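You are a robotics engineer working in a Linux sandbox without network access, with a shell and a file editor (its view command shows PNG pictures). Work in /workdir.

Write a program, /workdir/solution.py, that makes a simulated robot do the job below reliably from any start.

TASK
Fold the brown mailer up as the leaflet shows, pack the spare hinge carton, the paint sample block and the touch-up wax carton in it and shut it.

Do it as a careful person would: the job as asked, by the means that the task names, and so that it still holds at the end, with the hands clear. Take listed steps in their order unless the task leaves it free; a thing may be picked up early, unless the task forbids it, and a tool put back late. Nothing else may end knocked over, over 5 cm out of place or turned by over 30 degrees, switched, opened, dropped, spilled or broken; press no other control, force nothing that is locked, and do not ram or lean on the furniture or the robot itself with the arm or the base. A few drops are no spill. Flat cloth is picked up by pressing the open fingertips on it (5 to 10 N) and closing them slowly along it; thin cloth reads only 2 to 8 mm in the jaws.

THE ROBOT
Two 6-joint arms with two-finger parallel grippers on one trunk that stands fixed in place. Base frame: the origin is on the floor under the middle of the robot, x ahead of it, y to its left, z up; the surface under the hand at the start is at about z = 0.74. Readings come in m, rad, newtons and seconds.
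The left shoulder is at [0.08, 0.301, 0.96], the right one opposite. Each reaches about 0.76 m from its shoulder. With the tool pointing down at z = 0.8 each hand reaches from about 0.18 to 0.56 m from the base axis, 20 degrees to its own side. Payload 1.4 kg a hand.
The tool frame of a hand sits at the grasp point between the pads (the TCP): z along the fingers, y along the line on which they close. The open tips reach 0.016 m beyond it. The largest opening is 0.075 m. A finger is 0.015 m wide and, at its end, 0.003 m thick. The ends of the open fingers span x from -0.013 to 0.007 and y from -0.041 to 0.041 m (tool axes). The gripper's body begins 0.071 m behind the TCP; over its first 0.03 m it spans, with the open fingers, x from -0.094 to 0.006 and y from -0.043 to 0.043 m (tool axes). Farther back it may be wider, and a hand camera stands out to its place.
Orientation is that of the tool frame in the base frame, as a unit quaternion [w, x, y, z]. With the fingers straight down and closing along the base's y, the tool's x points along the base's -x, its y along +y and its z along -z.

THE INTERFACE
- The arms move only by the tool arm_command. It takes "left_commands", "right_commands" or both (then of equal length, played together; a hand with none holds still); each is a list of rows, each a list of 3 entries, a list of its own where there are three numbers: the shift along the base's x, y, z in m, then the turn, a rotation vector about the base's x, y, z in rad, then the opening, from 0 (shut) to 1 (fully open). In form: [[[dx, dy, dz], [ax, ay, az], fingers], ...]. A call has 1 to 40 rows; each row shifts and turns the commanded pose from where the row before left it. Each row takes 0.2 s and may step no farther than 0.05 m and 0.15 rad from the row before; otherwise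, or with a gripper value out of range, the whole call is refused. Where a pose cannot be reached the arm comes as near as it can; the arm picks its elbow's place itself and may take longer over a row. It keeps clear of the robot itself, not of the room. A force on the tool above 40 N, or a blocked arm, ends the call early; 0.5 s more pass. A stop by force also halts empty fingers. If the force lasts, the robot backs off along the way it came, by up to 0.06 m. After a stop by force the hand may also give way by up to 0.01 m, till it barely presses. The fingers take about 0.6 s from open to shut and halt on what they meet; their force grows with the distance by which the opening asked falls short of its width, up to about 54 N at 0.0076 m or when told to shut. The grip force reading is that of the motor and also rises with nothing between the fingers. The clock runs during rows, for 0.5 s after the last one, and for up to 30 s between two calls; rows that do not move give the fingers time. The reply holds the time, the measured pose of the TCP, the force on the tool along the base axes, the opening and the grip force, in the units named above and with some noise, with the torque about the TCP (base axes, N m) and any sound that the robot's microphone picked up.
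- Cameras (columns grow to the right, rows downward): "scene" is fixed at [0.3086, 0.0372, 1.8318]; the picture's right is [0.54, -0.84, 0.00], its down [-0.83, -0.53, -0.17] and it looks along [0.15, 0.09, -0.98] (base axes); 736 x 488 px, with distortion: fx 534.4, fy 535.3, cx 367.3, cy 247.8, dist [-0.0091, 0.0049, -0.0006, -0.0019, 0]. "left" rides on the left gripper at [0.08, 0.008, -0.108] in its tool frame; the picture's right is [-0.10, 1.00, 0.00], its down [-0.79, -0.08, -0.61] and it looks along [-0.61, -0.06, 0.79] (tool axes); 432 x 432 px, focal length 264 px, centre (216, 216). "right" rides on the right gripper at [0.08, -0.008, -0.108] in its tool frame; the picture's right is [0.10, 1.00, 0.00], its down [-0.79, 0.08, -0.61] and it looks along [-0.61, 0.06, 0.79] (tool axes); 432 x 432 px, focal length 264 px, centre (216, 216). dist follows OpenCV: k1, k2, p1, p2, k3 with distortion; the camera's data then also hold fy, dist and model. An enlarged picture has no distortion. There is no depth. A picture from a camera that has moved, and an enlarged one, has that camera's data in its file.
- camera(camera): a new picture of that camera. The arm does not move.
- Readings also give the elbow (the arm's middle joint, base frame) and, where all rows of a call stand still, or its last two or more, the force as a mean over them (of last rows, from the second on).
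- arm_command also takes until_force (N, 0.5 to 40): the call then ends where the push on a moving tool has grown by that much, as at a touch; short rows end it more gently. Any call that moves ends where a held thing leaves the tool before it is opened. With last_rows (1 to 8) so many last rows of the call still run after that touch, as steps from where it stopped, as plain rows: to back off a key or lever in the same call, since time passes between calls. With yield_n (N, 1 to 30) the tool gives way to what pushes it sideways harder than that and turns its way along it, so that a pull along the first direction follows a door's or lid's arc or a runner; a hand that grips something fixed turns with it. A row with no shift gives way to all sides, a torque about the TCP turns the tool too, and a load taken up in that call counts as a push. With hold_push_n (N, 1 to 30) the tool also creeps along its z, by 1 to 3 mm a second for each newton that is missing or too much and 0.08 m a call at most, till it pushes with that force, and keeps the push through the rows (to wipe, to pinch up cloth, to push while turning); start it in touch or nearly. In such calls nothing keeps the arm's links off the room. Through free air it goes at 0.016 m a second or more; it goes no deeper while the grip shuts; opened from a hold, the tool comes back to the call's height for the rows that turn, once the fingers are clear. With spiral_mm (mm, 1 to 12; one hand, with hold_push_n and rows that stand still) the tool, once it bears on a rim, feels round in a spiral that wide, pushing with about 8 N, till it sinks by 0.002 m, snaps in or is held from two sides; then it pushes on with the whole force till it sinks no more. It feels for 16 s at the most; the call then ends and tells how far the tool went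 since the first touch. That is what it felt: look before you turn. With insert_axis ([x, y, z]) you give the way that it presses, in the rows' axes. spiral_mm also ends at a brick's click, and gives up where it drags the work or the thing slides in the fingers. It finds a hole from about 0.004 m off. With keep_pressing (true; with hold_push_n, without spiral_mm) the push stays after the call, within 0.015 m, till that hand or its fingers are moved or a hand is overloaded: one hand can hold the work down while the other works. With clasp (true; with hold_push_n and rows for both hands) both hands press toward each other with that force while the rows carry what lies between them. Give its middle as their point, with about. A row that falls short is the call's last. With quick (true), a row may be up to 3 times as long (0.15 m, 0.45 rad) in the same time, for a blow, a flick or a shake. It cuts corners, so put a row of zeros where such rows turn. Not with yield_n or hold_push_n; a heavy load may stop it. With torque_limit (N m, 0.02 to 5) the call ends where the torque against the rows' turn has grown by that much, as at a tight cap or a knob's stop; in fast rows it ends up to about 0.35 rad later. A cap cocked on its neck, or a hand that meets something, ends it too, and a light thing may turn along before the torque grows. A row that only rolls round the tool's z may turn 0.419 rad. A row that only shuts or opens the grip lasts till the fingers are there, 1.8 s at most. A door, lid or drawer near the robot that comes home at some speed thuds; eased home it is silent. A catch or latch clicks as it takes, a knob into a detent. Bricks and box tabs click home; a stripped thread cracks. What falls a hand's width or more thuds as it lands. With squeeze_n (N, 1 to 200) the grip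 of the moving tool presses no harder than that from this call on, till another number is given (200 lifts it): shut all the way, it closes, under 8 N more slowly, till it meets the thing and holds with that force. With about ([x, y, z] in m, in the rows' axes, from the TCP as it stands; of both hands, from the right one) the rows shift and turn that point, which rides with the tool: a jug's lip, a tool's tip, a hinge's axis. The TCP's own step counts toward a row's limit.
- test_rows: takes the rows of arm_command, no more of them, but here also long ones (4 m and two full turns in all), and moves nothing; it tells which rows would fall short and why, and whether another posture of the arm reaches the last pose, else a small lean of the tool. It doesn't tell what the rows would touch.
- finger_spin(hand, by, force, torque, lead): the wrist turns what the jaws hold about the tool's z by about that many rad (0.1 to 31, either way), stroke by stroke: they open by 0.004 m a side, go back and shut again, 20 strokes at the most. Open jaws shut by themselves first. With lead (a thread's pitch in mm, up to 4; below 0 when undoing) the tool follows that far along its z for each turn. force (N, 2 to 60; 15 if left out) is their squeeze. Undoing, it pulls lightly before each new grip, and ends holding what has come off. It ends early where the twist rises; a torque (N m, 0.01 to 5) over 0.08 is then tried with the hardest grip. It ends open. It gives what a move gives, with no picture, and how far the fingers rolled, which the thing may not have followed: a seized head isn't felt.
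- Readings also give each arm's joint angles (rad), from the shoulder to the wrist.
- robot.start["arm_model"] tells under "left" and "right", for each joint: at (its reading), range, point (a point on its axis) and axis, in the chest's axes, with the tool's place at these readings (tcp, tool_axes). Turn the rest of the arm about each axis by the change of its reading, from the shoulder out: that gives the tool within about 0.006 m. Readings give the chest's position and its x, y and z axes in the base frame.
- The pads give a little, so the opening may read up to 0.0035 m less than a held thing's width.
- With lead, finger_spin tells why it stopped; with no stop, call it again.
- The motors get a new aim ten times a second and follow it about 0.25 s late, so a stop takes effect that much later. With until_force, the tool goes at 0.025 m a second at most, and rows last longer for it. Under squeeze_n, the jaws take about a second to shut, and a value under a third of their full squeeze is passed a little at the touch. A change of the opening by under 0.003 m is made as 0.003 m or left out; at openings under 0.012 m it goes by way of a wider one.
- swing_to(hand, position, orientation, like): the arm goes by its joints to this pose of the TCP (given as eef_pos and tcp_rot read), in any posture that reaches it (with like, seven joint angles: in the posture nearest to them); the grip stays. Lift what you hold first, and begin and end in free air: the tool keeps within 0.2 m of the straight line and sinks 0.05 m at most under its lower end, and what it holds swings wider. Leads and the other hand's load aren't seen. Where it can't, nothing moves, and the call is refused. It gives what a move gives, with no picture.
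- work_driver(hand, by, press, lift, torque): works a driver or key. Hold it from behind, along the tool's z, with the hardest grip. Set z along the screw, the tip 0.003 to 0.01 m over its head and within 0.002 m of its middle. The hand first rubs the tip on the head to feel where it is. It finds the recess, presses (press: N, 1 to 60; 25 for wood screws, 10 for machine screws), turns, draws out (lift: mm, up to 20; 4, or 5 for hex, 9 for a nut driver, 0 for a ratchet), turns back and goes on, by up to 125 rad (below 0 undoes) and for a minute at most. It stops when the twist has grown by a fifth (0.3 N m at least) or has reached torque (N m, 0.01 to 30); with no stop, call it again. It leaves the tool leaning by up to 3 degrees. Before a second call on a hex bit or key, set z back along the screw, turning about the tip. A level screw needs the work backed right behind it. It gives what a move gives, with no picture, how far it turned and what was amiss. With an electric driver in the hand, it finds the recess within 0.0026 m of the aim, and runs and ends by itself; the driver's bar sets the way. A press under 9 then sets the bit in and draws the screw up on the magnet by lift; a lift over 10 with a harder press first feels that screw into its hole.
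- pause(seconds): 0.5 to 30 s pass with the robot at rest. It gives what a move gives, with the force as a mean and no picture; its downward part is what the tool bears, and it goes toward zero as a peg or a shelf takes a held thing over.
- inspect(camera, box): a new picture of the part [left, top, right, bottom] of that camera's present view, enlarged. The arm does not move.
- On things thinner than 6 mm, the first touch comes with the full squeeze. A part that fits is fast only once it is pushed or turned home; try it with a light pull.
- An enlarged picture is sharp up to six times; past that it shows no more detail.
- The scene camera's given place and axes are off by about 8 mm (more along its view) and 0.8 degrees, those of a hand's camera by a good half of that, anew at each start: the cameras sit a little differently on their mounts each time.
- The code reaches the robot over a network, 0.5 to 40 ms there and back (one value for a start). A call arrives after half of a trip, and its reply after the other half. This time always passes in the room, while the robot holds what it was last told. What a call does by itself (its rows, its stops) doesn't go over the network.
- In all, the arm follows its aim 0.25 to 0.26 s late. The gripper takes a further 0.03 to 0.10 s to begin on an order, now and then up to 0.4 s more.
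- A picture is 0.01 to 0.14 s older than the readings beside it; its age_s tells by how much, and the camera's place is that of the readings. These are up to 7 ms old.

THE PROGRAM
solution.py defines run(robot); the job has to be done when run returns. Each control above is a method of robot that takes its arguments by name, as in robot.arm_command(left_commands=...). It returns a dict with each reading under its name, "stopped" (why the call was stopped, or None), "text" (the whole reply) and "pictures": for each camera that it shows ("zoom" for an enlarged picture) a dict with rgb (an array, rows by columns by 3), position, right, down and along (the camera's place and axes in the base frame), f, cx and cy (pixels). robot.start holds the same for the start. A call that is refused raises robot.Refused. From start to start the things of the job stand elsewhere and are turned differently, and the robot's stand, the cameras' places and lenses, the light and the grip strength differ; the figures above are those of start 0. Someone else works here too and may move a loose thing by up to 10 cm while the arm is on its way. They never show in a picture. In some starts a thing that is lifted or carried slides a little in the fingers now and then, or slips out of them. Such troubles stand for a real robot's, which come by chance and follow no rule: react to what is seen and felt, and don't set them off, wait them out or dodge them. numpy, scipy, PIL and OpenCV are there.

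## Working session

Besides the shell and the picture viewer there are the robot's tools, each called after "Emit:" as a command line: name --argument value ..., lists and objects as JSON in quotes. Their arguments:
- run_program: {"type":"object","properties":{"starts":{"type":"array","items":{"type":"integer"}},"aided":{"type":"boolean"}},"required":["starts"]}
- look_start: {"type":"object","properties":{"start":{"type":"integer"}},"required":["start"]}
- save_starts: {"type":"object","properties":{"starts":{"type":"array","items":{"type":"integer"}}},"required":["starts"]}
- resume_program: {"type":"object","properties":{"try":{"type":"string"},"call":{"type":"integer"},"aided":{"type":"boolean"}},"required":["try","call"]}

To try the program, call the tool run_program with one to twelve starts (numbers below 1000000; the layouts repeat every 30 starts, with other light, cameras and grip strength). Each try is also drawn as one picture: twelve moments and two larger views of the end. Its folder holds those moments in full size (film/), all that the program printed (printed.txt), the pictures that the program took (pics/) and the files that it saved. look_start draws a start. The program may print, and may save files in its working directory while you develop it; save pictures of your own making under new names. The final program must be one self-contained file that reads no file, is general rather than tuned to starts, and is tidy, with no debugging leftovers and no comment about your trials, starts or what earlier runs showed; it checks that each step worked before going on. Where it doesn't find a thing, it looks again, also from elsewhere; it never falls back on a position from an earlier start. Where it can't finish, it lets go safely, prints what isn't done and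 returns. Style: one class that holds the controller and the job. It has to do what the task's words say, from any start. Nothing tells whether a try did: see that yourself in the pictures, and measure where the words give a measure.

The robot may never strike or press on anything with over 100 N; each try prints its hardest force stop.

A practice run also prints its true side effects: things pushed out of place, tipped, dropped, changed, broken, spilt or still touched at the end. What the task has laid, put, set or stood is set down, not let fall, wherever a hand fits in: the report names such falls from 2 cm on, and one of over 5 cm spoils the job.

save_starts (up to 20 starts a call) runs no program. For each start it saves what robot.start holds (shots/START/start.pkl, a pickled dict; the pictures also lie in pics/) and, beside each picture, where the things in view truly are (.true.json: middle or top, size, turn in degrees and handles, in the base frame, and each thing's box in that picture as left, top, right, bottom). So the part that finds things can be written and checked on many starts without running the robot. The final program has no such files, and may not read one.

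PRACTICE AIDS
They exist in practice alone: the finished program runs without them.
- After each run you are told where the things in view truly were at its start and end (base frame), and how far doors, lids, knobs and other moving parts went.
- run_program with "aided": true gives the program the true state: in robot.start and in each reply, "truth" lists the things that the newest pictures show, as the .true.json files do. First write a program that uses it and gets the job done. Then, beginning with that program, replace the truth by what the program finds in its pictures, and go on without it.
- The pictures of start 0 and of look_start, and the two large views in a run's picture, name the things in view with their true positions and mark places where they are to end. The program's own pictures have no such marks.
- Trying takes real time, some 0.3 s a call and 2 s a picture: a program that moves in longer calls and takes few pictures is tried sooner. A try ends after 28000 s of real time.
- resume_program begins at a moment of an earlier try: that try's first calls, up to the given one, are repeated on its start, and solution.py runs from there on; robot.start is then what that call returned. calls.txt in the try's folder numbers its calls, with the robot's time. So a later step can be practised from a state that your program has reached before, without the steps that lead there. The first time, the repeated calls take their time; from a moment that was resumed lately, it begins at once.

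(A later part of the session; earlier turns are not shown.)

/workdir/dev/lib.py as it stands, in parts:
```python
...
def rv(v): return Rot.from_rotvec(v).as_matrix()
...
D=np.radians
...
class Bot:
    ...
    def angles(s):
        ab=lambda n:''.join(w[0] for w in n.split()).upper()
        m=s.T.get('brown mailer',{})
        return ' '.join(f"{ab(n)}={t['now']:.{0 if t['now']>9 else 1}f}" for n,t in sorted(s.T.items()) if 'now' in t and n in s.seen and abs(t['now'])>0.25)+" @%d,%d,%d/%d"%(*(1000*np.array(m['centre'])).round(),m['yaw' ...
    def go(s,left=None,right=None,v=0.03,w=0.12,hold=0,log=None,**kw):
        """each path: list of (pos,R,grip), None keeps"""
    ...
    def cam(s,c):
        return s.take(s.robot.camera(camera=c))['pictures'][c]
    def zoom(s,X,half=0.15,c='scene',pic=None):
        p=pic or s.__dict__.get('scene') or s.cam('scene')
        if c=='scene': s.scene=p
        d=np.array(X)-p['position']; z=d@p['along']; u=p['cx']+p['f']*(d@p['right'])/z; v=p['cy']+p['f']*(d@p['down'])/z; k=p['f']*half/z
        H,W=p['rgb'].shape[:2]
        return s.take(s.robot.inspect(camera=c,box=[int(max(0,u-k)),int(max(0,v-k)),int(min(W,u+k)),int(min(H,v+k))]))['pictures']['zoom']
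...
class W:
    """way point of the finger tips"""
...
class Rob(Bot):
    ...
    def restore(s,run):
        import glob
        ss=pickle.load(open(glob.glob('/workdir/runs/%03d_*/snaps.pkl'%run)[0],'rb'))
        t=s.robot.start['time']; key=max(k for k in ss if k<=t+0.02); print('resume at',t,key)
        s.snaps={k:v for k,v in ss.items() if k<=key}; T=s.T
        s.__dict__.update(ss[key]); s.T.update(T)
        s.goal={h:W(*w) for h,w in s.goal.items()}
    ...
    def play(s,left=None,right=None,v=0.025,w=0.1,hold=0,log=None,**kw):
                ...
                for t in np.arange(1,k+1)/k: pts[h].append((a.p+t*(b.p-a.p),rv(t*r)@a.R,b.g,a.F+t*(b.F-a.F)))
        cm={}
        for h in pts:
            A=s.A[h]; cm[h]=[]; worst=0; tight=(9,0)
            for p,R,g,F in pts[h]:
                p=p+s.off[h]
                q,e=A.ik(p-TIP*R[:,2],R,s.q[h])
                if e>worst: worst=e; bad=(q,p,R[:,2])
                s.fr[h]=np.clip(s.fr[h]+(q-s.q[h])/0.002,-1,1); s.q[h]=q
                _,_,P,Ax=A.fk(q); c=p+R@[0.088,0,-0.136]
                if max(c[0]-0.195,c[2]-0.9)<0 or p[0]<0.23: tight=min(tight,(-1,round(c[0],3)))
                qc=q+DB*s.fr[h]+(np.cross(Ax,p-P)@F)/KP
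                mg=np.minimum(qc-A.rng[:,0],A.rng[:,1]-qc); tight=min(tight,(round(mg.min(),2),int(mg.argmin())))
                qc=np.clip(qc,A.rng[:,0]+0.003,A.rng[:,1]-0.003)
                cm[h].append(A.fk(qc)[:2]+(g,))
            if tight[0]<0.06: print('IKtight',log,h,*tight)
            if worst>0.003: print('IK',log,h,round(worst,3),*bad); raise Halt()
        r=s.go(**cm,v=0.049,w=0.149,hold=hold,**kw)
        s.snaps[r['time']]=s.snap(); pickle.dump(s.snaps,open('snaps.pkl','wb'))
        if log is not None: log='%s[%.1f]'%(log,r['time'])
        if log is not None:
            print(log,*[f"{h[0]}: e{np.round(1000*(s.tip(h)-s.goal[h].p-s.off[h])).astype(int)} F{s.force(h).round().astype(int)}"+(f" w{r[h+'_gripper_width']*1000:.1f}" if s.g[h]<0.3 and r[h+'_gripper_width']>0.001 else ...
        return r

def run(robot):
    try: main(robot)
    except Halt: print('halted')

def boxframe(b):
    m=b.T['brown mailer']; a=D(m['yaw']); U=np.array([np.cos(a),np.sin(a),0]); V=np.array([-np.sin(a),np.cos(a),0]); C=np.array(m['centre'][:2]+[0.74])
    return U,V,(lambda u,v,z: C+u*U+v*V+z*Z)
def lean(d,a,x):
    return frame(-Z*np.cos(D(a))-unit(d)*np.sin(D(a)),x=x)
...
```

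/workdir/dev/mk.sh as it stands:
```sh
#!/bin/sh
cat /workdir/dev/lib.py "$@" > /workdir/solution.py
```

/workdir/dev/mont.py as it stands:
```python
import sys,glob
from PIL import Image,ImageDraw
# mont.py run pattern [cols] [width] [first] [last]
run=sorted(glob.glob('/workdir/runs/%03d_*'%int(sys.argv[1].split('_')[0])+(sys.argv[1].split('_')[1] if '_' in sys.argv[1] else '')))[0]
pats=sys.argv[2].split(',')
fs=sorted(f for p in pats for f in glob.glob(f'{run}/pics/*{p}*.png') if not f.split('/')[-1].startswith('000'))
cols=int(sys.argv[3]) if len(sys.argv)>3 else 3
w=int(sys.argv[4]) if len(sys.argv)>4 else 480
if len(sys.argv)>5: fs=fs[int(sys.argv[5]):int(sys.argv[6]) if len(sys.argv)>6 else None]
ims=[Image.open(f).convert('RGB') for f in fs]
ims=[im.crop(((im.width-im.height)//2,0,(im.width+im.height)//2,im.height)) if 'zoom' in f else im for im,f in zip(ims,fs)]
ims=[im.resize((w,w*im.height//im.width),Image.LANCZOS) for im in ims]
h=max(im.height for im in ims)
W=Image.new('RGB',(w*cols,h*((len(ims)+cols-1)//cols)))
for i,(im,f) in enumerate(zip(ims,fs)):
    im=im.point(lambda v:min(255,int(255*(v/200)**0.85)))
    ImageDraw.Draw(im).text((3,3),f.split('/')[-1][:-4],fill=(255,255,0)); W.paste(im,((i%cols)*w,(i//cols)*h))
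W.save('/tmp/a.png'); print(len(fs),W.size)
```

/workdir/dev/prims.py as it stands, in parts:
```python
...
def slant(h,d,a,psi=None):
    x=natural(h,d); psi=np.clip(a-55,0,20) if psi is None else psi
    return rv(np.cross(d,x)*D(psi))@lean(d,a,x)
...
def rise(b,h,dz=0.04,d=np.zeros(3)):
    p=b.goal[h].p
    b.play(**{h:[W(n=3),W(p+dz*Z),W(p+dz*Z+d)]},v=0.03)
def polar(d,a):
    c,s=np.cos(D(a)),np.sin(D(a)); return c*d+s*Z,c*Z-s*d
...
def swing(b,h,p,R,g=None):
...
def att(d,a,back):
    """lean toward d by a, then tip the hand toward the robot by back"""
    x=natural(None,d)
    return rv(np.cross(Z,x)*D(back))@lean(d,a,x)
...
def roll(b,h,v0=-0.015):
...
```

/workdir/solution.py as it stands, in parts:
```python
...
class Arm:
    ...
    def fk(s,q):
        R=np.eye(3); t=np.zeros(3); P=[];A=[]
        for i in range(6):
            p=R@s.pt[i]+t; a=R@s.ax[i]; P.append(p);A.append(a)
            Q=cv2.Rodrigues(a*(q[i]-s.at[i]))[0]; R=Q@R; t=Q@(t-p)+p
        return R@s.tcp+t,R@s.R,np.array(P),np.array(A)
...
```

Emit:
resume_program --try "046_start16" --call 71 --aided true

```text
start 16: the program ran to its end; ended at 342 s after 53 calls; force stops 0; side effects: spares left front ear is still touched; spares right inner is still touched; spares flap is still touched; picture: runs/051_start16/film.png
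truly, at the start (base frame, m): brown mailer middle [0.429, -0.071, 0.741], turned 0.0 degrees; spare hinge carton middle [0.408, 0.501, 0.75], turned -63.0 degrees; brown mailer inside top [0.429, -0.067, 0.743], turned 0.0 degrees; paint sample block middle [0.252, 0.528, 0.748], turned -93.0 degrees; touch-up wax carton middle [0.399, -0.301, 0.749], turned 15.0 degrees; brown mailer left wall top middle [0.257, -0.071, 0.741], turned to 0.0 degrees (shut 90.0, open 0.0); brown mailer left outer wall middle [0.293, -0.071, 0.741], turned to 0.0 degrees (shut 90.0, open 0.0); brown mailer left inner wall middle [0.222, -0.071, 0.741], turned to 0.0 degrees (shut 90.0, open 0.0); brown mailer left back ear middle [0.301, 0.021, 0.741], turned to 0.0 degrees (shut 90.0, open 0.0); brown mailer left front ear middle [0.302, -0.164, 0.741], turned to -0.0 degrees (shut 90.0, open 0.0); brown mailer back wall middle [0.429, 0.023, 0.741], turned to -0.0 degrees (shut 90.0, open 0.0); brown mailer left lid wing middle [0.312, 0.116, 0.741], turned to 0.0 degrees (shut 90.0, open 0.0); brown mailer front wall middle [0.429, -0.165, 0.741], turned to 0.0 degrees (shut 90.0, open 0.0); brown mailer lid middle [0.429, 0.115, 0.741], turned to -0.0 degrees (shut 90.0, open 0.0); brown mailer right outer wall middle [0.565, -0.071, 0.741], turned to 0.0 degrees (shut 90.0, open 0.0); brown mailer right back ear middle [0.556, 0.022, 0.741], turned to 0.0 degrees (shut 90.0, open 0.0)
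truly, at the end (base frame, m): brown mailer middle [0.423, 0.004, 0.742], turned -89.0 degrees; spare hinge carton middle [0.408, 0.501, 0.75], turned -63.0 degrees; brown mailer inside top [0.427, 0.004, 0.743], turned -89.0 degrees; paint sample block middle [0.252, 0.528, 0.748], turned -93.0 degrees; brown mailer right inner wall middle [0.426, -0.121, 0.836], turned to 1.5 degrees (shut 90.0, open 0.0); brown mailer right wall top middle [0.426, -0.13, 0.802], turned to 42.1 degrees (shut 90.0, open 0.0); brown mailer left front ear middle [0.388, 0.108, 0.772], turned to 80.0 degrees (shut 90.0, open 0.0); brown mailer right front ear middle [0.393, -0.097, 0.772], turned to 88.7 degrees (shut 90.0, open 0.0); brown mailer left back ear middle [0.465, 0.114, 0.778], turned to 70.5 degrees (shut 90.0, open 0.0); brown mailer right outer wall middle [0.426, -0.115, 0.77], turned to 61.1 degrees (shut 90.0, open 0.0); brown mailer left outer wall middle [0.42, 0.14, 0.742], turned to 0.0 degrees (shut 90.0, open 0.0); brown mailer right back ear middle [0.468, -0.098, 0.778], turned to 83.5 degrees (shut 90.0, open 0.0); brown mailer left wall top middle [0.42, 0.176, 0.742], turned to 0.0 degrees (shut 90.0, open 0.0); brown mailer left lid wing middle [0.503, 0.122, 0.865], turned to 1.3 degrees (shut 90.0, open 0.0); brown mailer right lid wing middle [0.508, -0.11, 0.865], turned to 0.1 degrees (shut 90.0, open 0.0); brown mailer left inner wall middle [0.419, 0.211, 0.742], turned to -0.0 degrees (shut 90.0, open 0.0)
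truly, parts that move: brown mailer left wall top turns from 90 (shut) to 0 (open) degrees: 0 at the start, 0 to 0 on the way, 0 at the end; brown mailer left outer wall turns from 90 (shut) to 0 (open) degrees: 0 at the start, 0 to 0.8 on the way, 0 at the end; brown mailer left inner wall turns from 90 (shut) to 0 (open) degrees: 0 at the start, 0 to 0 on the way, -0 at the end; brown mailer left back ear turns from 90 (shut) to 0 (open) degrees: 0 at the start, -1.1 to 125.5 on the way, 70.5 at the end; brown mailer left front ear turns from 90 (shut) to 0 (open) degrees: -0 at the start, -1 to 153.8 on the way, 80 at the end; brown mailer back wall turns from 90 (shut) to 0 (open) degrees: -0 at the start, -0 to 71.4 on the way, 69.8 at the end; brown mailer left lid wing turns from 90 (shut) to 0 (open) degrees: 0 at the start, 0 to 2.7 on the way, 1.3 at the end; brown mailer front wall turns from 90 (shut) to 0 (open) degrees: 0 at the start, 0 to 92.2 on the way, 92.2 at the end
 BW=66 FW=77 LBE=-1.1 LFE=82 LOW=0.4 RBE=80 RFE=77 @424,-2,741/-92
ear90[255.0] l: e[-11  -5  -5] F[ 3  1 -1] BW=71 FW=77 LBE=88 LFE=82 LOW=0.4 RBE=78 RFE=77 @424,-2,741/-92
ear120[256.6] l: e[-1 -1 -3] F[ 4  0 -2] BW=71 FW=77 LBE=108 LFE=82 LOW=0.4 RBE=78 RFE=77 @424,-2,741/-92
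ear140[257.9] l: e[ 3  7 -5] F[0 2 0] BW=69 FW=77 LBE=123 LFE=82 LLW=0.8 LOW=0.4 RBE=78 RFE=77 @424,-2,741/-92
ear140[258.8] l: e[ 9 12 -5] F[ 3  3 -1] BW=69 FW=77 LBE=126 LFE=82 LLW=1.9 LOW=0.4 RBE=78 RFE=77 @424,-2,741/-92
earoff[272.3] l: e[-3  2 -2] F[ 0  1 -2] BW=69 FW=77 LBE=74 LFE=82 LOW=0.4 RBE=78 RFE=76 @424,-2,741/-92
pinch[288.0] l: e[0 0 0] F[0 0 3] w2.7 BW=69 FW=84 LBE=74 LFE=82 LLW=1.3 L=13 RBE=78 RFE=84 @416,1,741/-89
up[289.9] l: e[ 0  2 -2] F[ 0  0 -2] w2.7 BW=69 FW=72 LBE=74 LFE=82 LLW=1.3 L=13 RBE=78 RFE=84 @425,0,757/-88 t13
under[294.8] r: e[-6  0 -9] F[ 4 -2 -3] BW=69 FW=72 LBE=74 LFE=82 RBE=78 RFE=84 ROW=0.8 @425,3,757/-88 t14
down[297.8] l: e[ 2  0 -3] F[ 0  2 -2] BW=69 FW=74 LBE=74 LFE=82 RBE=78 RFE=84 RIW=0.4 ROW=1.9 RWT=0.6 @425,4,752/-88 t10
hold[304.2] l: e[-13   5  -5] F[ 0  2 21] BW=70 FW=77 LBE=74 LFE=82 LOW=0.8 RFE=84 RIW=2.5 ROW=6.1 RWT=2.9 @424,5,741/-88
wall90[308.3] r: e[-3  5  1] F[ 4 -2 -1] BW=70 FW=77 LBE=74 LFE=82 LOW=0.8 RBE=86 RFE=87 RIW=6.9 ROW=82 RWT=7.6 @424,5,741/-88
back[311.5] r: e[-1  1  1] F[-4  2  1] BW=70 FW=77 LBE=74 LFE=82 LOW=0.8 RBE=84 RFE=87 RIW=1.4 ROW=39 RWT=1.4 @424,5,741/-88
onears[319.5] l: e[-6  4  1] F[ 1  1 10] LBE=69 LFE=80 LLW=1.3 LOW=0.7 RBE=84 RFE=87 RIW=1.4 ROW=39 RWT=1.4 @425,4,742/-88
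closed[322.5] l: e[-2  4  0] F[ 2  1 19] LBE=71 LFE=80 LLW=1.3 RBE=84 RFE=88 RIW=1.4 ROW=39 RWT=1.4 @425,4,742/-88
wall90[326.4] r: e[-6  1 -6] F[ 4 -2 -1] LBE=71 LFE=80 LLW=1.3 LOW=0.3 RBE=88 RFE=89 RIW=2.8 ROW=82 RWT=3.6 @424,4,742/-88
over[330.2] r: e[-9 11 -2] F[-3 -3  4] FW=92 LBE=71 LFE=80 LLW=1.3 RBE=95 RFE=90 RIW=24 ROW=90 RWT=63 @424,4,741/-88
open[332.9] r: e[-10   3 -10] F[3 1 2] LBE=71 LFE=80 LLW=1.3 RBE=84 RFE=90 RIW=12 ROW=49 RWT=69 @424,4,741/-88
down[336.3] r: e[-15 -27   5] F[-2 -4 16] LBE=71 LFE=80 LLW=1.3 RBE=84 RFE=88 RIW=0.6 ROW=36 RWT=59 @424,4,741/-88
pinch[339.0] r: e[-13 -19  20] F[-2  0 20] w57.5 LBE=71 LFE=80 LLW=1.3 RBE=84 RFE=88 RIW=-4.5 ROW=35 RWT=64 @424,4,741/-88
[] []
NOTE {'stopped in row 10 (right hand)': 'the held thing left the tool; the commanded pose is now the measured one'}
STOP stopped in row 10 (right hand): the held thing left the tool; the commanded pose is now the measured one
halted
```

```bash
cd /workdir && head -6 runs/051_start16/printed.txt; python3 dev/mont.py 51 left,right 3 400 3
```

```text
resume at 212.4 212.4
hold[223.5] r: e[-7  3  2] F[ 0 -2 21] BW=66 FW=73 LFE=-1.0 LOW=0.4 L=13 RBE=83 RFE=78 @424,-2,741/-92
ear90[230.2] l: e[-5 -1 -1] F[-3  3  1] BW=66 FW=88 LBE=-1.1 LFE=78 LOW=0.4 RBE=81 RFE=74 @424,-2,741/-92
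ear120[231.7] l: e[-8  0 -2] F[ 3  2 -2] BW=66 FW=88 LBE=-1.1 LFE=125 LOW=0.4 RBE=81 RFE=74 @424,-2,741/-92
ear140[233.0] l: e[-14   0  -6] F[ 3  1 -2] BW=66 FW=77 LBE=-1.1 LFE=154 LOW=0.4 RBE=80 RFE=77 @424,-2,741/-92
ear140[234.0] l: e[-11  -1  -4] F[-3  1  2] BW=66 FW=77 LBE=-1.1 LFE=143 LOW=0.4 RBE=80 RFE=77 @424,-2,741/-92
6 (1200, 800)
```

View /tmp/a.png

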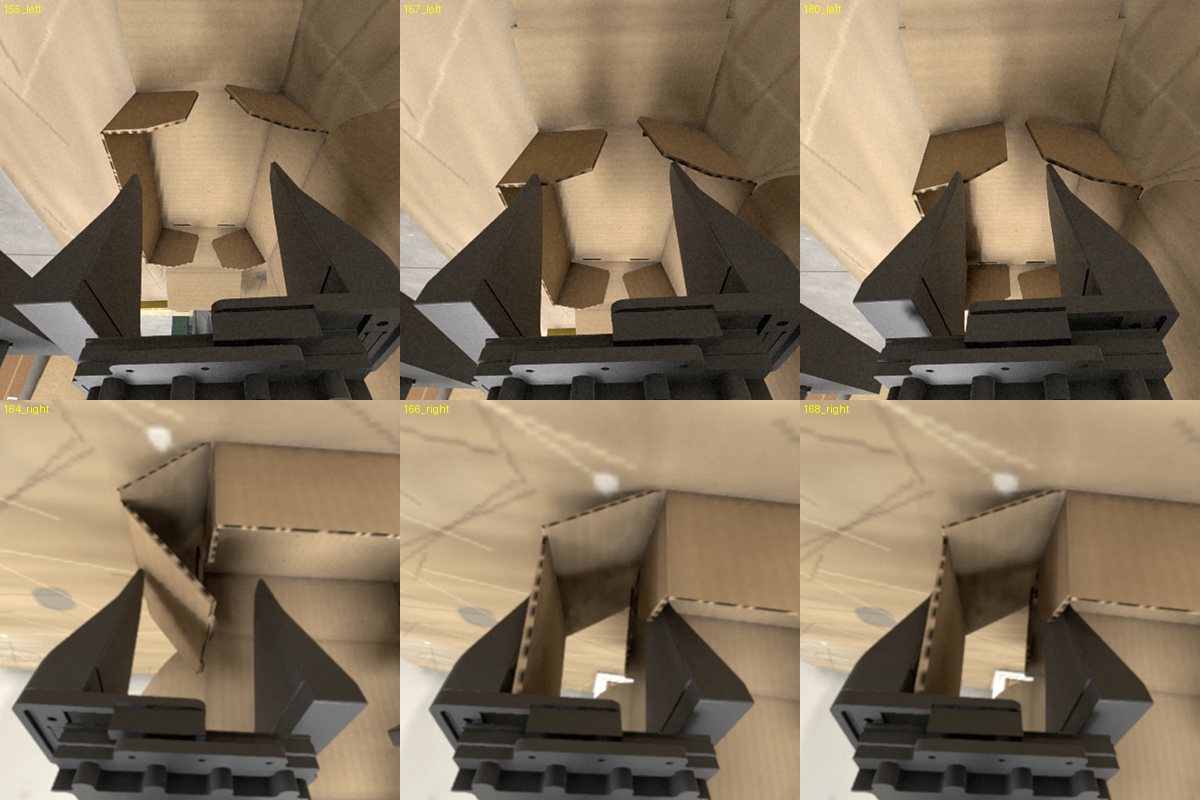

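```bash
cd /workdir && grep -h -E "(FW|BW)=1[3-9][0-9]" runs/0{1,2,3,4}*/printed.txt | cut -c1-190 | tail -32
```

```text
sweep[66.4] r: e[ -9   0 -10] F[ 1 -5  6] BW=8.1 FW=135 LFE=-1.3 L=12 RFE=-1.3 @428,-71,741/0
round[73.3] l: e[-6 -1 -6] F[0 0 1] BW=8.1 FW=134 LFE=-1.4 L=12 RFE=-1.4 TF=1.1 @428,-67,741/0
sweep[76.8] l: e[1 7 7] F[ 0 10  4] BW=12 FW=138 LFE=-3.6 L=22 RFE=-3.6 TF=-3.3 @430,-73,741/-1
sweep[81.4] l: e[ 0 -2  4] F[-4  3  1] BW=65 FW=137 LFE=-5.1 LOW=1.5 L=28 RFE=-5.1 TF=-1.2 @428,-66,749/0 t7
sweep[83.5] l: e[ 0 -4  5] F[-3  3  2] BW=101 FW=133 LFE=-1.2 LOW=0.7 L=28 RFE=-1.2 TF=-1.2 @428,-65,741/0
sweep[85.6] l: e[-1 -6  4] F[-4  3  2] BW=130 FW=133 LFE=-1.2 LOW=0.3 L=26 RFE=-1.2 TF=-1.2 @428,-65,741/0
sweep[65.5] r: e[-11   1  -8] F[ 0 -3  5] BW=8.1 FW=135 LFE=-0.7 L=12 RFE=-0.7 @428,-71,741/0
down[67.0] r: e[-12   0 -13] F[ 1 -3 10] BW=8.1 FW=138 LFE=-5.2 L=12 RFE=-5.2 @428,-71,741/0
round[73.9] l: e[-7  0 -5] F[1 0 2] BW=8.1 FW=140 LFE=-7.2 L=12 RFE=-7.2 TF=1.1 @428,-71,741/0
sweep[78.2] l: e[12 19  6] F[-3 16  6] FW=143 LFE=-13.3 L=18 RFE=-13.3 TF=0.8 @434,-85,741/-2
sweep[81.7] l: e[ -3 -12  13] F[-2  1  2] BW=5.0 FW=145 LFE=-21.1 L=12 RFE=-21.1 TF=64 @434,-82,741/-8
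sweep[83.7] l: e[ -4 -12   4] F[-2  1  0] BW=5.0 FW=145 LFE=-20.2 L=12 RFE=-20.2 @434,-82,741/-8
round[73.2] l: e[-6  1 -2] F[-3 -2  1] BW=8.1 FW=140 LFE=-7.2 L=12 RFE=-7.2 TF=1.1 @428,-71,741/0
sweep[77.5] l: e[-2  0 -2] F[ 2  2 -3] BW=20 FW=140 LFE=-7.7 L=21 RFE=-7.7 TF=1.1 @429,-71,741/0
sweep[80.2] l: e[-1  2  0] F[-2  3  2] BW=25 FW=140 LFE=-8.0 L=25 RFE=-8.0 TF=1.0 @429,-71,741/0
sweep[83.8] l: e[-1 -7 11] F[-2  4  2] BW=82 FW=140 LFE=-8.3 L=17 RFE=-8.3 TF=1.0 @429,-71,741/0
sweep[85.7] l: e[  5 -15  12] F[0 2 1] BW=110 FW=140 LFE=-8.5 L=17 TF=1.0 @428,-71,741/0
sweep[84.0] l: e[ -8  -3 -14] F[-2  5  1] BW=64 FW=140 LFE=-8.9 L=14 RFE=-8.9 TF=0.9 @428,-71,741/0
sweep[85.9] l: e[  5 -11   7] F[-2  3  3] BW=110 FW=140 LFE=-9.3 L=14 TF=0.9 @428,-71,741/0
sweep[87.6] l: e[ 2 -7  0] F[-3  3  5] BW=135 FW=140 LBE=-0.6 LFE=-9.3 L=14 RBE=-0.5 TF=0.9 @428,-71,741/0
down[89.1] l: e[ 1 -3 -7] F[-1  3  8] BW=137 FW=141 LBE=-2.7 LFE=-9.3 L=14 RBE=-2.7 TF=0.9 @428,-71,741/0
BW=138 FW=141 LBE=-5.3 LFE=-9.3 L=14 RBE=-5.3 TF=0.9 @428,-71,741/0
```

```bash
cd /workdir
grep "311.5" runs/051_start16/calls.txt; cat >> dev/prims.py <<'E'
def hold_ear(b,h,f=12):
    U,V,P=boxframe(b); s=-1 if h=='left' else 1; d=s*U
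    R=att(d,10,42)
    swing(b,h,P(s*0.106,0.01,0.10),R,0.6)
    b.play(**{h:[W(P(s*0.106,0.043,0.04)),W(g=0,n=6)]},v=0.012,squeeze_n=15,log='earpinch')
    b.play(**{h:[W(P(s*0.10,0.028,0.034),F=-f*Z,n=6)]},v=0.008,hold=2,log='eardown')
    b.cam(h)
def roll4(b,h,a0=39,v0=-0.01,back=36,w=0.05):
    U,V,P=boxframe(b); s=-1 if h=='left' else 1; d=s*U
    H=P(s*0.1032,v0,0.0015); T=P(s*0.1015,v0,0.067)
    def Q(H,a,rad,la,bk,T,N=0):
        r,t=polar(d,a); R=att(d,la,bk); y=R[:,1]*np.sign(R[:,1]@d)
        return W(H+rad*r-0.004*t+y*w/2,R,w/0.075,F=T*t-N*r)
    def G(uo,z,w,la,F=(0,0,0)):
        R=att(d,la,back); y=R[:,1]*np.sign(R[:,1]@d)
        return W(P(s*uo,v0,z)-y*w/2,R,w/0.075,F=F)
    q=Q(H,a0-4,0.112,45,10,0)
    b.play(**{h:[W(q.p+0.05*d,q.R,q.g),q]},v=0.02)
    b.play(**{h:[Q(H,a,0.112,45,10+(a-a0)/3,2*(a-a0)/45,N=1.0*(a-a0)/45) for a in np.linspace(a0,90,7)]},v=0.012,hold=2,log='wall90')
    b.play(**{h:[Q(T,a,0.044,45-(a-90)/5,27+(a-90)*(back-27)/70,2+(a-90)/30) for a in range(100,161,10)]},v=0.008,hold=2,log='over')
    b.cam(h)
    b.play(**{h:[G(0.105,0.055,0.048,28,-4*d-2*Z),G(0.105,0.055,0.042,15,-3*d-4*Z),G(0.105,0.05,0.04,5,-3*d-5*Z)]},v=0.005,w=0.06,hold=2,log='down')
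    b.cam(h)
    b.play(**{h:[G(0.105,0.035,0.037,0,-2*d-6*Z)]},v=0.003,hold=2,log='down2')
    r=b.play(**{h:[G(0.105,0.028,0.025,0,-5*Z),G(0.105,0.025,0.018,0,-3*Z),G(0.0995,0.025,0,0,-3*Z)]},v=0.003,hold=5,log='pinch',squeeze_n=20)
    print([l for l in r['text'].splitlines() if 'sound' in l or 'click' in l], [k for k in r if 'sound' in k])
    b.cam(h)
    r=b.play(**{h:[W(F=-20*Z,n=4)]},hold=3,log='press')
    print([l for l in r['text'].splitlines() if 'sound' in l or 'click' in l], [k for k in r if 'sound' in k])
    b.play(**{h:[W(n=3),W(g=0.5,n=4)]},v=0.015,log='free')
    b.play(**{h:[W(P(s*0.0985,v0-0.05,0.12))]},v=0.015,log='free')
E
cat > dev/h5.py <<'E'
def main(robot):
    b=Rob(robot); b.restore(51); U,V,P=boxframe(b); L,R='left','right'
    Q=lambda v,F=0,u=0.05,z=0.045: W(P(u,-v,z),att(U,20,15),0,F=F*V)
    b.play(right=[W(P(0.25,-0.05,0.07)),Q(0.11,u=0.2,z=0.1),Q(0.11)],v=0.03,w=0.14)
    b.play(right=[Q(0.085),Q(0.068,2.0)],v=0.008,hold=2,log='wallup')
    b.play(right=[Q(0.074,0.5),Q(0.085)],v=0.003)
    b.play(right=[Q(0.11),Q(0.11,u=0.2,z=0.1),Q(0.05,u=0.28,z=0.06)],v=0.03,log='walloff')
    rise(b,L,0.11); hold_ear(b,L)
    roll4(b,R)
    b.cam(R)
    b.zoom(P(0,0.0,0),0.3); print(b.angles())
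E
sh dev/mk.sh dev/prims.py dev/h5.py && python3 dev/dry.py 16 311.5
```

```text
108 311.5 s arm_command
16 lines; | last: ['[] []', 'free[350.3] ', 'free[352.4] ', ' @424,5,741/']
```

Emit:
resume_program --try "051_start16" --call 108 --aided true

```text
start 16: the program ran to its end; ended at 334 s after 9 calls; force stops 0; side effects: spares left back ear is still touched; spares left dust is still touched; picture: runs/052_start16/film.png
truly, at the start (base frame, m): brown mailer middle [0.429, -0.071, 0.741], turned 0.0 degrees; spare hinge carton middle [0.408, 0.501, 0.75], turned -63.0 degrees; brown mailer inside top [0.429, -0.067, 0.743], turned 0.0 degrees; paint sample block middle [0.252, 0.528, 0.748], turned -93.0 degrees; touch-up wax carton middle [0.399, -0.301, 0.749], turned 15.0 degrees; brown mailer left wall top middle [0.257, -0.071, 0.741], turned to 0.0 degrees (shut 90.0, open 0.0); brown mailer left outer wall middle [0.293, -0.071, 0.741], turned to 0.0 degrees (shut 90.0, open 0.0); brown mailer left inner wall middle [0.222, -0.071, 0.741], turned to 0.0 degrees (shut 90.0, open 0.0); brown mailer left back ear middle [0.301, 0.021, 0.741], turned to 0.0 degrees (shut 90.0, open 0.0); brown mailer left front ear middle [0.302, -0.164, 0.741], turned to -0.0 degrees (shut 90.0, open 0.0); brown mailer back wall middle [0.429, 0.023, 0.741], turned to -0.0 degrees (shut 90.0, open 0.0); brown mailer left lid wing middle [0.312, 0.116, 0.741], turned to 0.0 degrees (shut 90.0, open 0.0); brown mailer front wall middle [0.429, -0.165, 0.741], turned to 0.0 degrees (shut 90.0, open 0.0); brown mailer lid middle [0.429, 0.115, 0.741], turned to -0.0 degrees (shut 90.0, open 0.0); brown mailer right outer wall middle [0.565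, -0.071, 0.741], turned to 0.0 degrees (shut 90.0, open 0.0); brown mailer right back ear middle [0.556, 0.022, 0.741], turned to 0.0 degrees (shut 90.0, open 0.0)
truly, at the end (base frame, m): brown mailer middle [0.473, -0.013, 0.75], turned -61.0 degrees; spare hinge carton middle [0.408, 0.501, 0.75], turned -63.0 degrees; brown mailer inside top [0.477, -0.011, 0.751], turned -61.0 degrees; paint sample block middle [0.252, 0.528, 0.748], turned -93.0 degrees; touch-up wax carton middle [0.322, -0.439, 0.749], turned 9.0 degrees; brown mailer left back ear middle [0.455, 0.112, 0.776], turned to 56.5 degrees (shut 90.0, open 0.0); brown mailer left outer wall middle [0.407, 0.105, 0.741], turned to 4.7 degrees (shut 90.0, open 0.0); brown mailer left wall top middle [0.389, 0.137, 0.742], turned to 0.6 degrees (shut 90.0, open 0.0); brown mailer left front ear middle [0.388, 0.061, 0.775], turned to 81.7 degrees (shut 90.0, open 0.0); brown mailer left inner wall middle [0.372, 0.167, 0.742], turned to 0.3 degrees (shut 90.0, open 0.0); brown mailer left lid wing middle [0.479, 0.135, 0.864], turned to -2.7 degrees (shut 90.0, open 0.0); brown mailer back wall middle [0.531, 0.023, 0.782], turned to 78.4 degrees (shut 90.0, open 0.0); brown mailer front wall middle [0.415, -0.043, 0.782], turned to 83.8 degrees (shut 90.0, open 0.0); brown mailer lid middle [0.535, 0.033, 0.873], turned to 9.7 degrees (shut 90.0, open 0.0); brown mailer right front ear middle [0.488, -0.117, 0.792], turned to 88.1 degrees (shut 90.0, open 0.0); brown mailer right inner wall middle [0.562, -0.172, 0.826], turned to 1.0 degrees (shut 90.0, open 0.0)
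truly, parts that move: brown mailer left wall top turns from 90 (shut) to 0 (open) degrees: 0 at the start, 0 to 0.6 on the way, 0.6 at the end; brown mailer left outer wall turns from 90 (shut) to 0 (open) degrees: 0 at the start, 0 to 4.7 on the way, 4.7 at the end; brown mailer left inner wall turns from 90 (shut) to 0 (open) degrees: 0 at the start, 0 to 0.3 on the way, 0.3 at the end; brown mailer left back ear turns from 90 (shut) to 0 (open) degrees: 0 at the start, -1.1 to 125.5 on the way, 56.5 at the end; brown mailer left front ear turns from 90 (shut) to 0 (open) degrees: -0 at the start, -1 to 153.8 on the way, 81.7 at the end; brown mailer back wall turns from 90 (shut) to 0 (open) degrees: -0 at the start, -0 to 78.4 on the way, 78.4 at the end; brown mailer left lid wing turns from 90 (shut) to 0 (open) degrees: 0 at the start, -2.7 to 2.7 on the way, -2.7 at the end; brown mailer front wall turns from 90 (shut) to 0 (open) degrees: 0 at the start, 0 to 92.2 on the way, 83.8 at the end
resume at 311.5 311.5
wallup[317.1] r: e[-11   1   1] F[-8 -2  3] BW=70 FW=92 LBE=74 LFE=82 LOW=0.3 RBE=84 RFE=88 RIW=1.4 ROW=38 RWT=1.3 @424,5,741/-88
walloff[321.6] r: e[2 2 1] F[-2  0  1] BW=70 FW=84 LBE=74 LFE=82 LOW=0.3 L=13 RFE=88 RIW=1.4 RWT=1.3 @424,5,741/-88
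earpinch[331.2] l: e[ 0 -1 -2] F[-2  1  1] w2.6 BW=68 FW=84 LBE=59 LFE=82 LIW=0.3 LLW=1.3 LOW=0.6 LWT=0.6 L=13 RFE=88 RIW=1.0 @471,-15,742/-65
eardown[333.9] l: e[-6  5 -7] F[ 4 -1  6] w2.7 BW=78 FW=84 LBE=56 LFE=82 LIW=0.3 LLW=-2.7 LOW=4.7 LWT=0.6 L=10 RFE=88 RIW=1.0 @473,-13,750/-61 t5
IKtight None right -0.01 3
IK None right 0.078 [-0.0839  1.5503  0.1374  1.5359  0.8462 -0.721 ] [ 0.5954 -0.2481  0.7851] [-0.2354  0.678  -0.6964]
halted
```

```bash
cd /workdir && python3 - <<'E'
import sys,pickle; sys.path.insert(0,'.')
import solution as S, numpy as np
m=pickle.load(open('shots/16/start.pkl','rb'))['arm_model']
A=S.Arm(m['left']); q=np.array([0,0.5,1.2,1.3,np.pi/2,0]); p,R,P,Ax=A.fk(q)
print(p,R); 
for i in range(6): print(i,(P[i]-p)@R,Ax[i]@R,A.rng[i])
E
python3 - <<'E'
from PIL import Image
a=Image.open('/workdir/runs/047_start16/pics/123_right.png').crop((180,0,432,230)).resize((756,690),Image.LANCZOS)
b=Image.open('/workdir/runs/048_start16/pics/158_zoom.png').crop((250,0,600,320)).resize((756,690),Image.LANCZOS)
W=Image.new('RGB',(1512,690)); W.paste(a,(0,0)); W.paste(b,(756,0)); W=W.point(lambda v:min(255,int(255*(v/220)**0.6))); W.save('/tmp/a.png')
E
```

```text
[0.4477 0.3001 0.9755] [[-0.99    0.0001  0.1412]
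 [ 0.0001  1.     -0.    ]
 [-0.1412 -0.     -0.99  ]]
0 [ 0.3918 -0.0001  0.0011] [0.1412 0.     0.99  ] [-2.5831  3.0194]
1 [ 0.3662 -0.0001 -0.0366] [ 0.  1. -0.] [-1.5359  2.0595]
2 [ 0.2082 -0.0001 -0.2481] [ 0.  1. -0.] [0.0349 3.0543]
3 [-0.0439 -0.     -0.2403] [ 0.  1. -0.] [-1.5359  1.5359]
4 [-0.0834 -0.     -0.1664] [-1.      0.      0.0001] [0.0349 3.1067]
5 [-0.0439 -0.     -0.131 ] [-0.  0. -1.] [-2.0595  2.0595]
```

View /tmp/a.png

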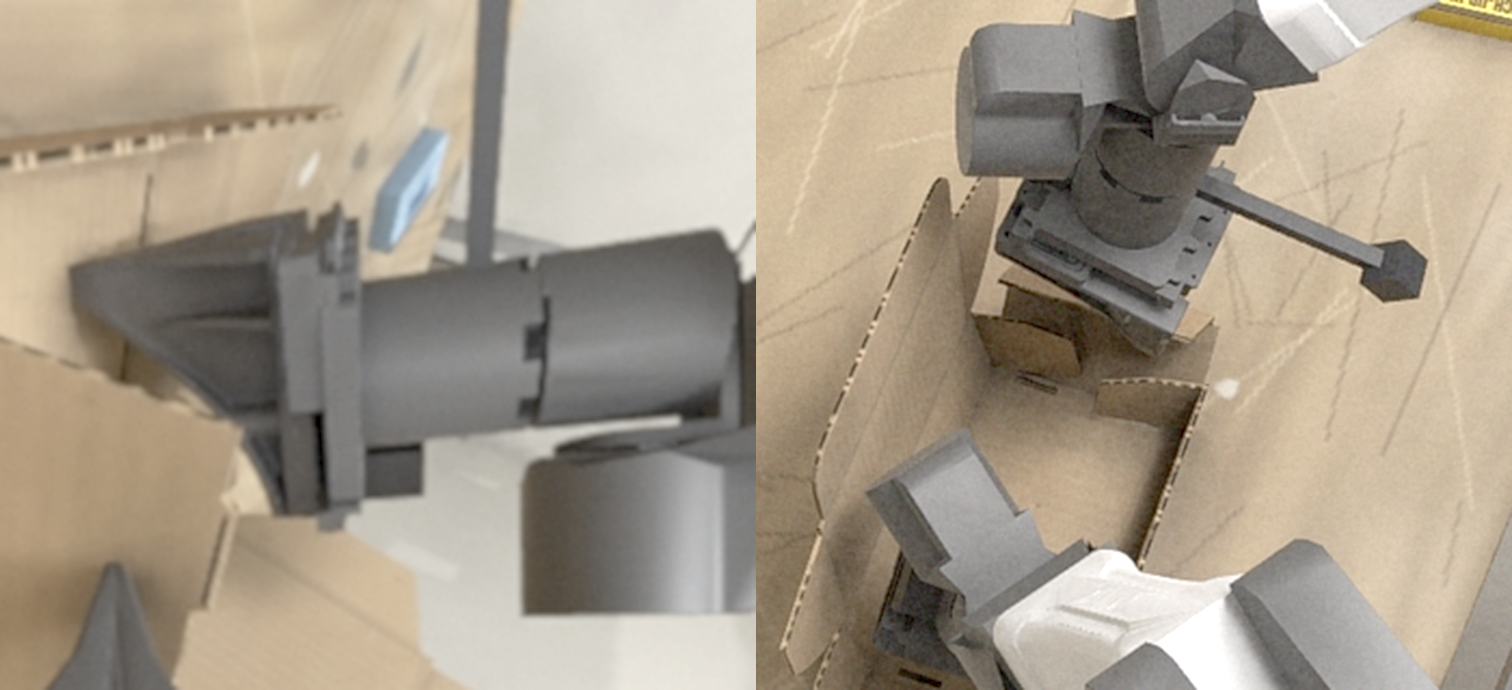

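```bash
cd /workdir && cat > dev/geo.py <<'E'
"""card panels and hand shapes for offline clearance checks"""
import numpy as np
from scipy.spatial.transform import Rotation as Rot
from scipy.spatial import cKDTree
def _p(name,parent,hinge,out,pts): return name,(parent,np.array(hinge)/1e3,np.array(out,float),np.array(pts)/1e3)
PAN=dict([_p('B',None,(0,0),(0,1),[(-103,-61.5),(103,-61.5),(103,61.5),(-103,61.5)]),
 _p('FW','B',(0,-61.5),(0,-1),[(-100,-61.5),(100,-61.5),(100,-126),(-100,-126)]),
 _p('BW','B',(0,61.5),(0,1),[(-100,61.5),(100,61.5),(100,126.3),(-100,126.3)]),
 _p('L','BW',(0,126.3),(0,1),[(-92,126.3),(92,126.3),(92,246.1),(-92,246.1)]),
 _p('TF','L',(0,246.1),(0,1),[(-87,246.1),(87,246.1),(87,285),(82,298),(69,303),(-69,303),(-82,298),(-87,285)])])
for n,s in(('L',-1),('R',1)):
    m=lambda pts,t=1:[(s*a,t*b) for a,b in pts]
    ear=[(100,124.5),(132,122.5),(157,109),(157,68),(154,64.8),(100,64.5)]
    PAN.update([_p(n+'FE','FW',(s*100,0),(s,0),m(ear,-1)),_p(n+'BE','BW',(s*100,0),(s,0),m(ear)),
     _p(n+'LW','L',(s*92,0),(s,0),m([(92,238),(147,219),(147,178),(136,158),(122,142),(107,131),(92,128)])),
     _p(n+'OW','B',(s*103.2,0),(s,0),m([(103.2,-62.8),(168.2,-62.8),(168.2,62.8),(103.2,62.8)])),
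     _p(n+'WT',n+'OW',(s*168.2,0),(s,0),m([(168.2,-59.5),(175.2,-59.5),(175.2,59.5),(168.2,59.5)])),
     _p(n+'IW',n+'WT',(s*175.2,0),(s,0),m([(175.2,-59.5),(237.7,-56.5),(237.7,56.5),(175.2,59.5)]))])
def frames(ang):
    F={}
    for n,(par,h,o,pts) in PAN.items():
        if par is None: F[n]=(np.eye(3),np.array([0,0,0.0015])); continue
        R0,t0=F[par]; ax=np.cross([*o,0],[0,0,1]); Q=Rot.from_rotvec(ax*np.radians(ang.get(n,0))).as_matrix(); h=np.array([*h,0])
        F[n]=(R0@Q,t0+R0@(h-Q@h))
    return F
def dist(n,F,X):
    R,t=F[n]; Y=(X-t)@R; P=PAN[n][3]; a=P; b=np.roll(P,-1,0); e=b-a
    d=Y[:,None,:2]-a; k=np.clip((d*e).sum(-1)/(e*e).sum(-1),0,1); de=np.linalg.norm(d-k[...,None]*e,axis=-1).min(1)
    cr=e[:,0]*d[...,1]-e[:,1]*d[...,0]; ins=(cr>=0).all(1)|(cr<=0).all(1)
    return np.hypot(np.where(ins,0,de),Y[:,2])-0.0015
def cyl(a,b,r,st=0.007):
    a,b=np.array(a,float),np.array(b,float); L=np.linalg.norm(b-a); z=(b-a)/L; x=np.cross(z,[0.3,0.5,0.8]); x/=np.linalg.norm(x); y=np.cross(z,x)
    th=np.linspace(0,2*np.pi,max(4,int(2*np.pi*r/st)),endpoint=False)
    return (a+np.linspace(0,L,int(L/st)+2)[:,None,None]*z+r*(np.cos(th)[:,None]*x+np.sin(th)[:,None]*y)).reshape(-1,3)
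def hand(w):
    H={'tip':[],'fing':[],'plate':[]}
    for t in np.arange(0,0.0871,0.003):
        x0=max(-0.094,-0.007-max(0,t-0.005)*1.05); th=min(0.024,0.003+0.268*t)
        for sg in(-1,1):
            for x,k in((0.006,'fing'),(x0,'plate'),((x0+0.006)/2,'fing')):
                for y in(w/2,w/2+th): H['tip' if t<0.01 else k].append((x,sg*y,0.016-t))
    Y=max(0.045,w/2+0.024)
    g=np.array([(x,y,z) for x in np.linspace(-0.094,0.006,15) for y in np.linspace(-Y,Y,15) for z in np.linspace(-0.101,-0.071,5)])
    H['body']=g[(np.abs(g[:,0]+0.044)>0.049)|(np.abs(g[:,1])>Y-1e-6)|(g[:,2]>-0.072)]
    H['motor']=cyl((-0.044,0,-0.1),(-0.044,0,-0.2),0.029)
    H['cam']=np.r_[cyl((0.074,0,-0.12),(0.102,0,-0.12),0.016),cyl((-0.015,0,-0.12),(0.074,0,-0.12),0.005)]
    return {k:np.array(v) for k,v in H.items()}
_H={}
def cloud(A,q,g):
    p,R,P,Ax=A.fk(q); w=round(g*0.075,3)
    if w not in _H: _H[w]=hand(w)
    C={k:p+v@R.T for k,v in _H[w].items()}
    C['wrist']=np.r_[cyl(P[4],P[4]+0.053*Ax[4],0.03),cyl(P[3]-0.035*Ax[3],P[3]+0.035*Ax[3],0.031),cyl(P[4]+0.02*Ax[4],P[3],0.025)]
    C['arm']=cyl(P[3],P[3]+0.6*(P[2]-P[3]),0.028,0.012)
    return C
E
cat > dev/dry.py <<'E'
"""dry.py [start] [time]: runs solution.py on a fake robot (kinematics and clearance only)"""
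import sys,pickle,json,numpy as np,os,io,contextlib
sys.path.insert(0,'/workdir'); sys.path.insert(0,'/workdir/dev'); os.makedirs('/tmp/dry',exist_ok=True); os.chdir('/tmp/dry')
import solution as S, geo
from scipy.spatial import cKDTree
from scipy.spatial.transform import Rotation as Rot
st=int(sys.argv[1]) if len(sys.argv)>1 else 16
class Fake:
    Refused=RuntimeError
    def __init__(s):
        s.start=pickle.load(open(f'/workdir/shots/{st}/start.pkl','rb'))
        s.start['truth']=json.load(open(f'/workdir/shots/{st}/pics/000_scene.true.json'))['things']
        s.start['time']=float(sys.argv[2]) if len(sys.argv)>2 else 0
        s.r=dict(s.start); s.r.pop('truth')
        if s.start['time']: s.start['truth']=[]
    def arm_command(s,**kw):
        s.r=dict(s.r)
        for h in('left','right'):
            rows=kw.get(h+'_commands')
            if not rows: continue
            n=len(rows)
            b=S.BOT; g=b.goal[h]
            s.r[h+'_eef_pos']=list(g.p-0.016*g.R[:,2]); q=Rot.from_matrix(g.R).as_quat(); s.r[h+'_tcp_rot']=[q[3],*q[:3]]
        s.r['time']+=0.2*n+0.5
        return s.r
    def camera(s,camera): return dict(s.r,pictures={camera:s.start['pictures'][camera]})
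    def inspect(s,camera,box): return dict(s.r,pictures={'zoom':s.start['pictures'][camera]})
    def pause(s,seconds): return s.r
o=S.Rob.__init__
def init(s,r): o(s,r); S.BOT=s; s.check=check
def check(b,qs,log):
    ab=lambda n:''.join(w[0] for w in n.split()).upper()
    ang={ab(n):t['now'] for n,t in b.T.items() if 'now' in t}; ang.update(b.mem.get('ang',{}))
    F=geo.frames(ang); U,V,P=S.boxframe(b); B=np.stack([U,V,S.Z],1); hit={}
    skip=b.mem.get('skip','').split()
    n=len(next(iter(qs.values())))
    for i in range(n):
        C={h:geo.cloud(b.A[h],*(qs[h][i] if h in qs else (b.q[h],b.g[h]))) for h in b.A}
        for h in qs:
            for k,X in C[h].items():
                Y=(X-P(0,0,0))@B
                if k!='tip' and Y[:,2].min()<0.004: hit[h[0],k,'table']=min(hit.get((h[0],k,'table'),(9,)),(Y[:,2].min(),i))
                for pn in geo.PAN:
                    if pn in skip or (k=='tip' and pn=='B'): continue
                    d=geo.dist(pn,F,Y).min()
                    if d<0.007: hit[h[0],k,pn]=min(hit.get((h[0],k,pn),(9,)),(max(d,0),i))
        d=cKDTree(np.concatenate(list(C['left'].values()))).query(np.concatenate(list(C['right'].values())),distance_upper_bound=0.03)[0].min()
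        if d<0.03: hit['l','r','']=min(hit.get(('l','r',''),(9,)),(d,i))
    if hit: print('IK~',log or sys._getframe(2).f_code.co_name+':%d'%sys._getframe(2).f_lineno,' '.join(f'{h}.{k}/{p}={d*1000:.0f}@{i+1}' for (h,k,p),(d,i) in hit.items()),'of',n)
S.Rob.__init__=init
buf=io.StringIO()
with contextlib.redirect_stdout(buf): S.run(Fake())
L=buf.getvalue().splitlines(); print(len(L),'lines;',*[l for l in L if l.startswith(('IK','halt'))],'| last: '+str([l[:12] for l in L[-2:]]),sep='\n')
E
python3 - <<'E'
import re
s=open('/workdir/dev/lib.py').read()
s=s.replace("        cm={}\n","        cm={}; qs={h:[] for h in pts}\n").replace("s.q[h]=q\n                _,_","s.q[h]=q; qs[h].append((q,g))\n                _,_").replace("        r=s.go(**cm,v=0.049","        if hasattr(s,'check'): s.check(s,qs,log)\n        r=s.go(**cm,v=0.049")
s+='''
def expect(b,skip='',**ang):
    b.mem['skip']=skip; b.mem.setdefault('ang',{}).update(ang)
'''
open('/workdir/dev/lib.py','w').write(s)
E
sed -i 's/rise(b,L,0.11); hold_ear(b,L)/expect(b,FW=84); rise(b,L,0.11); hold_ear(b,L); expect(b,"ROW RWT RIW",BW=90,LBE=90)/' dev/h5.py; sh dev/mk.sh dev/prims.py dev/h5.py && time python3 dev/dry.py 16 311.5
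```

```text
27
lines;
IK~ wallup r.plate/FW=0@3 r.tip/FW=0@5 r.fing/FW=0@5 of 7
IK~ main:439 r.tip/FW=0@1 r.fing/FW=0@2 r.plate/FW=0@6 of 6
IK~ rise:184 l.fing/B=6@1 l.body/LFE=1@1 of 8
IK~ earpinch l.tip/LBE=0@7 l.fing/LBE=0@7 l.plate/LBE=0@7 of 12
IK~ eardown l.tip/LBE=0@1 l.fing/LBE=0@1 l.plate/LBE=0@2 of 6
IK~ over r.plate/RLW=5@6 of 8
IK~ down r.tip/RFE=0@5 r.fing/RFE=2@11 of 11
IK~ down2 r.tip/RFE=0@1 r.fing/RFE=1@3 r.plate/RFE=3@6 of 6
IK~ pinch r.tip/RFE=0@1 r.fing/RFE=0@1 r.plate/RFE=2@5 of 8
IK~ press r.tip/RFE=0@1 r.fing/RFE=0@1 r.plate/RFE=3@1 of 4
IK~ free r.tip/RFE=0@1 r.fing/RFE=0@1 r.plate/RFE=3@1 of 7
| last: ['free[352.4] ', ' @424,5,741/']
real	0m3.460s
user	0m3.599s
sys	0m0.040s
```

```bash
cd /workdir
cat >> dev/prims.py <<'E'
def back_up(b,h):
    U,V,P=boxframe(b); s=-1 if h=='left' else 1; d=s*U
    R=slant(h,d,50,10)
    Q=lambda v,F=0,u=0.085,z=0.04: W(P(s*u,v,z),R,0,F=-F*V)
    b.play(**{h:[Q(0.0,u=0.25,z=0.06),Q(0.125,u=0.23),Q(0.125)]},v=0.03,w=0.14)
    b.play(**{h:[Q(0.085),Q(0.069,2.5)]},v=0.008,hold=2,log='wallup')
    b.play(**{h:[Q(0.073,0.5),Q(0.083)]},v=0.003)
    b.play(**{h:[Q(0.11),Q(0.11,u=0.23),Q(0.0,u=0.25,z=0.06)]},v=0.03,log='walloff')
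def hold_front(b,h,f=10):
    U,V,P=boxframe(b); s=-1 if h=='left' else 1; d=s*U
    R=rv(np.cross(Z,d)*D(10))@lean(-V,12,d)
    swing(b,h,P(s*0.05,-0.08,0.11),R,0.6)
    b.play(**{h:[W(P(s*0.05,-0.068,0.045)),W(g=0,n=6)]},v=0.015,squeeze_n=15,log='pinch')
    b.play(**{h:[W(P(s*0.05,-0.0615,0.045),rv(np.cross(Z,d)*D(10))@lean(-V,2,d),F=-f*Z,n=6)]},v=0.008,hold=2,log='front')
E
cat > dev/h5.py <<'E'
def main(robot):
    b=Rob(robot); b.restore(51); U,V,P=boxframe(b); L,R='left','right'
    back_up(b,R); expect(b,BW=82)
    p=b.goal[L].p; b.play(left=[W(n=3),W(p+0.11*Z-0.03*V)]); hold_front(b,L); expect(b,"ROW RWT RIW",FW=90)
    roll4(b,R,v0=-0.012,back=38)
    b.cam(R)
    b.zoom(P(0,0.0,0),0.3); print(b.angles())
E
sh dev/mk.sh dev/prims.py dev/h5.py && time python3 dev/dry.py 16 311.5
```

```text
28
lines;
IK~ wallup r.body/RLW=0@2 r.fing/RLW=0@3 r.tip/BW=0@5 r.fing/BW=0@4 r.fing/L=2@4 r.fing/RBE=0@5 r.tip/RBE=2@7 r.body/RIW=0@6 r.plate/BW=0@7 r.plate/L=6@7 r.plate/RBE=2@7 r.plate/RLW=7@7 of 7
IK~ back_up:440 r.tip/BW=0@1 r.tip/RBE=3@3 r.fing/BW=0@3 r.fing/L=4@4 r.fing/RBE=0@1 r.fing/RLW=0@1 r.plate/BW=2@1 r.plate/L=7@1 r.plate/RBE=4@1 r.body/RLW=0@1 r.body/RIW=0@1 of 6
IK~ walloff r.fing/RLW=3@1 r.body/RLW=0@1 of 10
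IK~ main:451 l.fing/B=6@1 l.plate/LLW=7@1 l.body/L=7@1 l.body/LFE=0@1 l.body/LLW=4@1 l.wrist/L=5@1 l.wrist/TF=0@1 of 8
IK~ pinch l.tip/FW=0@6 l.fing/FW=1@6 l.plate/FW=1@6 of 11
IK~ front l.tip/FW=0@1 l.fing/FW=0@1 l.plate/FW=0@1 of 6
IK~ down r.tip/RFE=0@5 r.fing/RFE=3@11 l.r/=21@11 of 11
IK~ down2 r.tip/RFE=0@1 r.fing/RFE=1@3 l.r/=14@6 r.plate/RFE=2@6 of 6
IK~ pinch r.tip/RFE=0@1 r.fing/RFE=0@1 r.plate/RFE=0@2 l.r/=16@1 r.fing/FW=6@8 of 8
IK~ press r.tip/RFE=0@1 r.fing/FW=6@1 r.fing/RFE=0@1 r.plate/RFE=2@1 l.r/=27@1 of 4
IK~ free r.tip/RFE=0@1 r.fing/FW=6@1 r.fing/RFE=0@1 r.plate/RFE=2@1 l.r/=27@1 of 7
IK~ free l.r/=16@7 of 8
| last: ['free[353.2] ', ' @424,5,741/']
real	0m3.740s
user	0m3.793s
sys	0m0.072s
```

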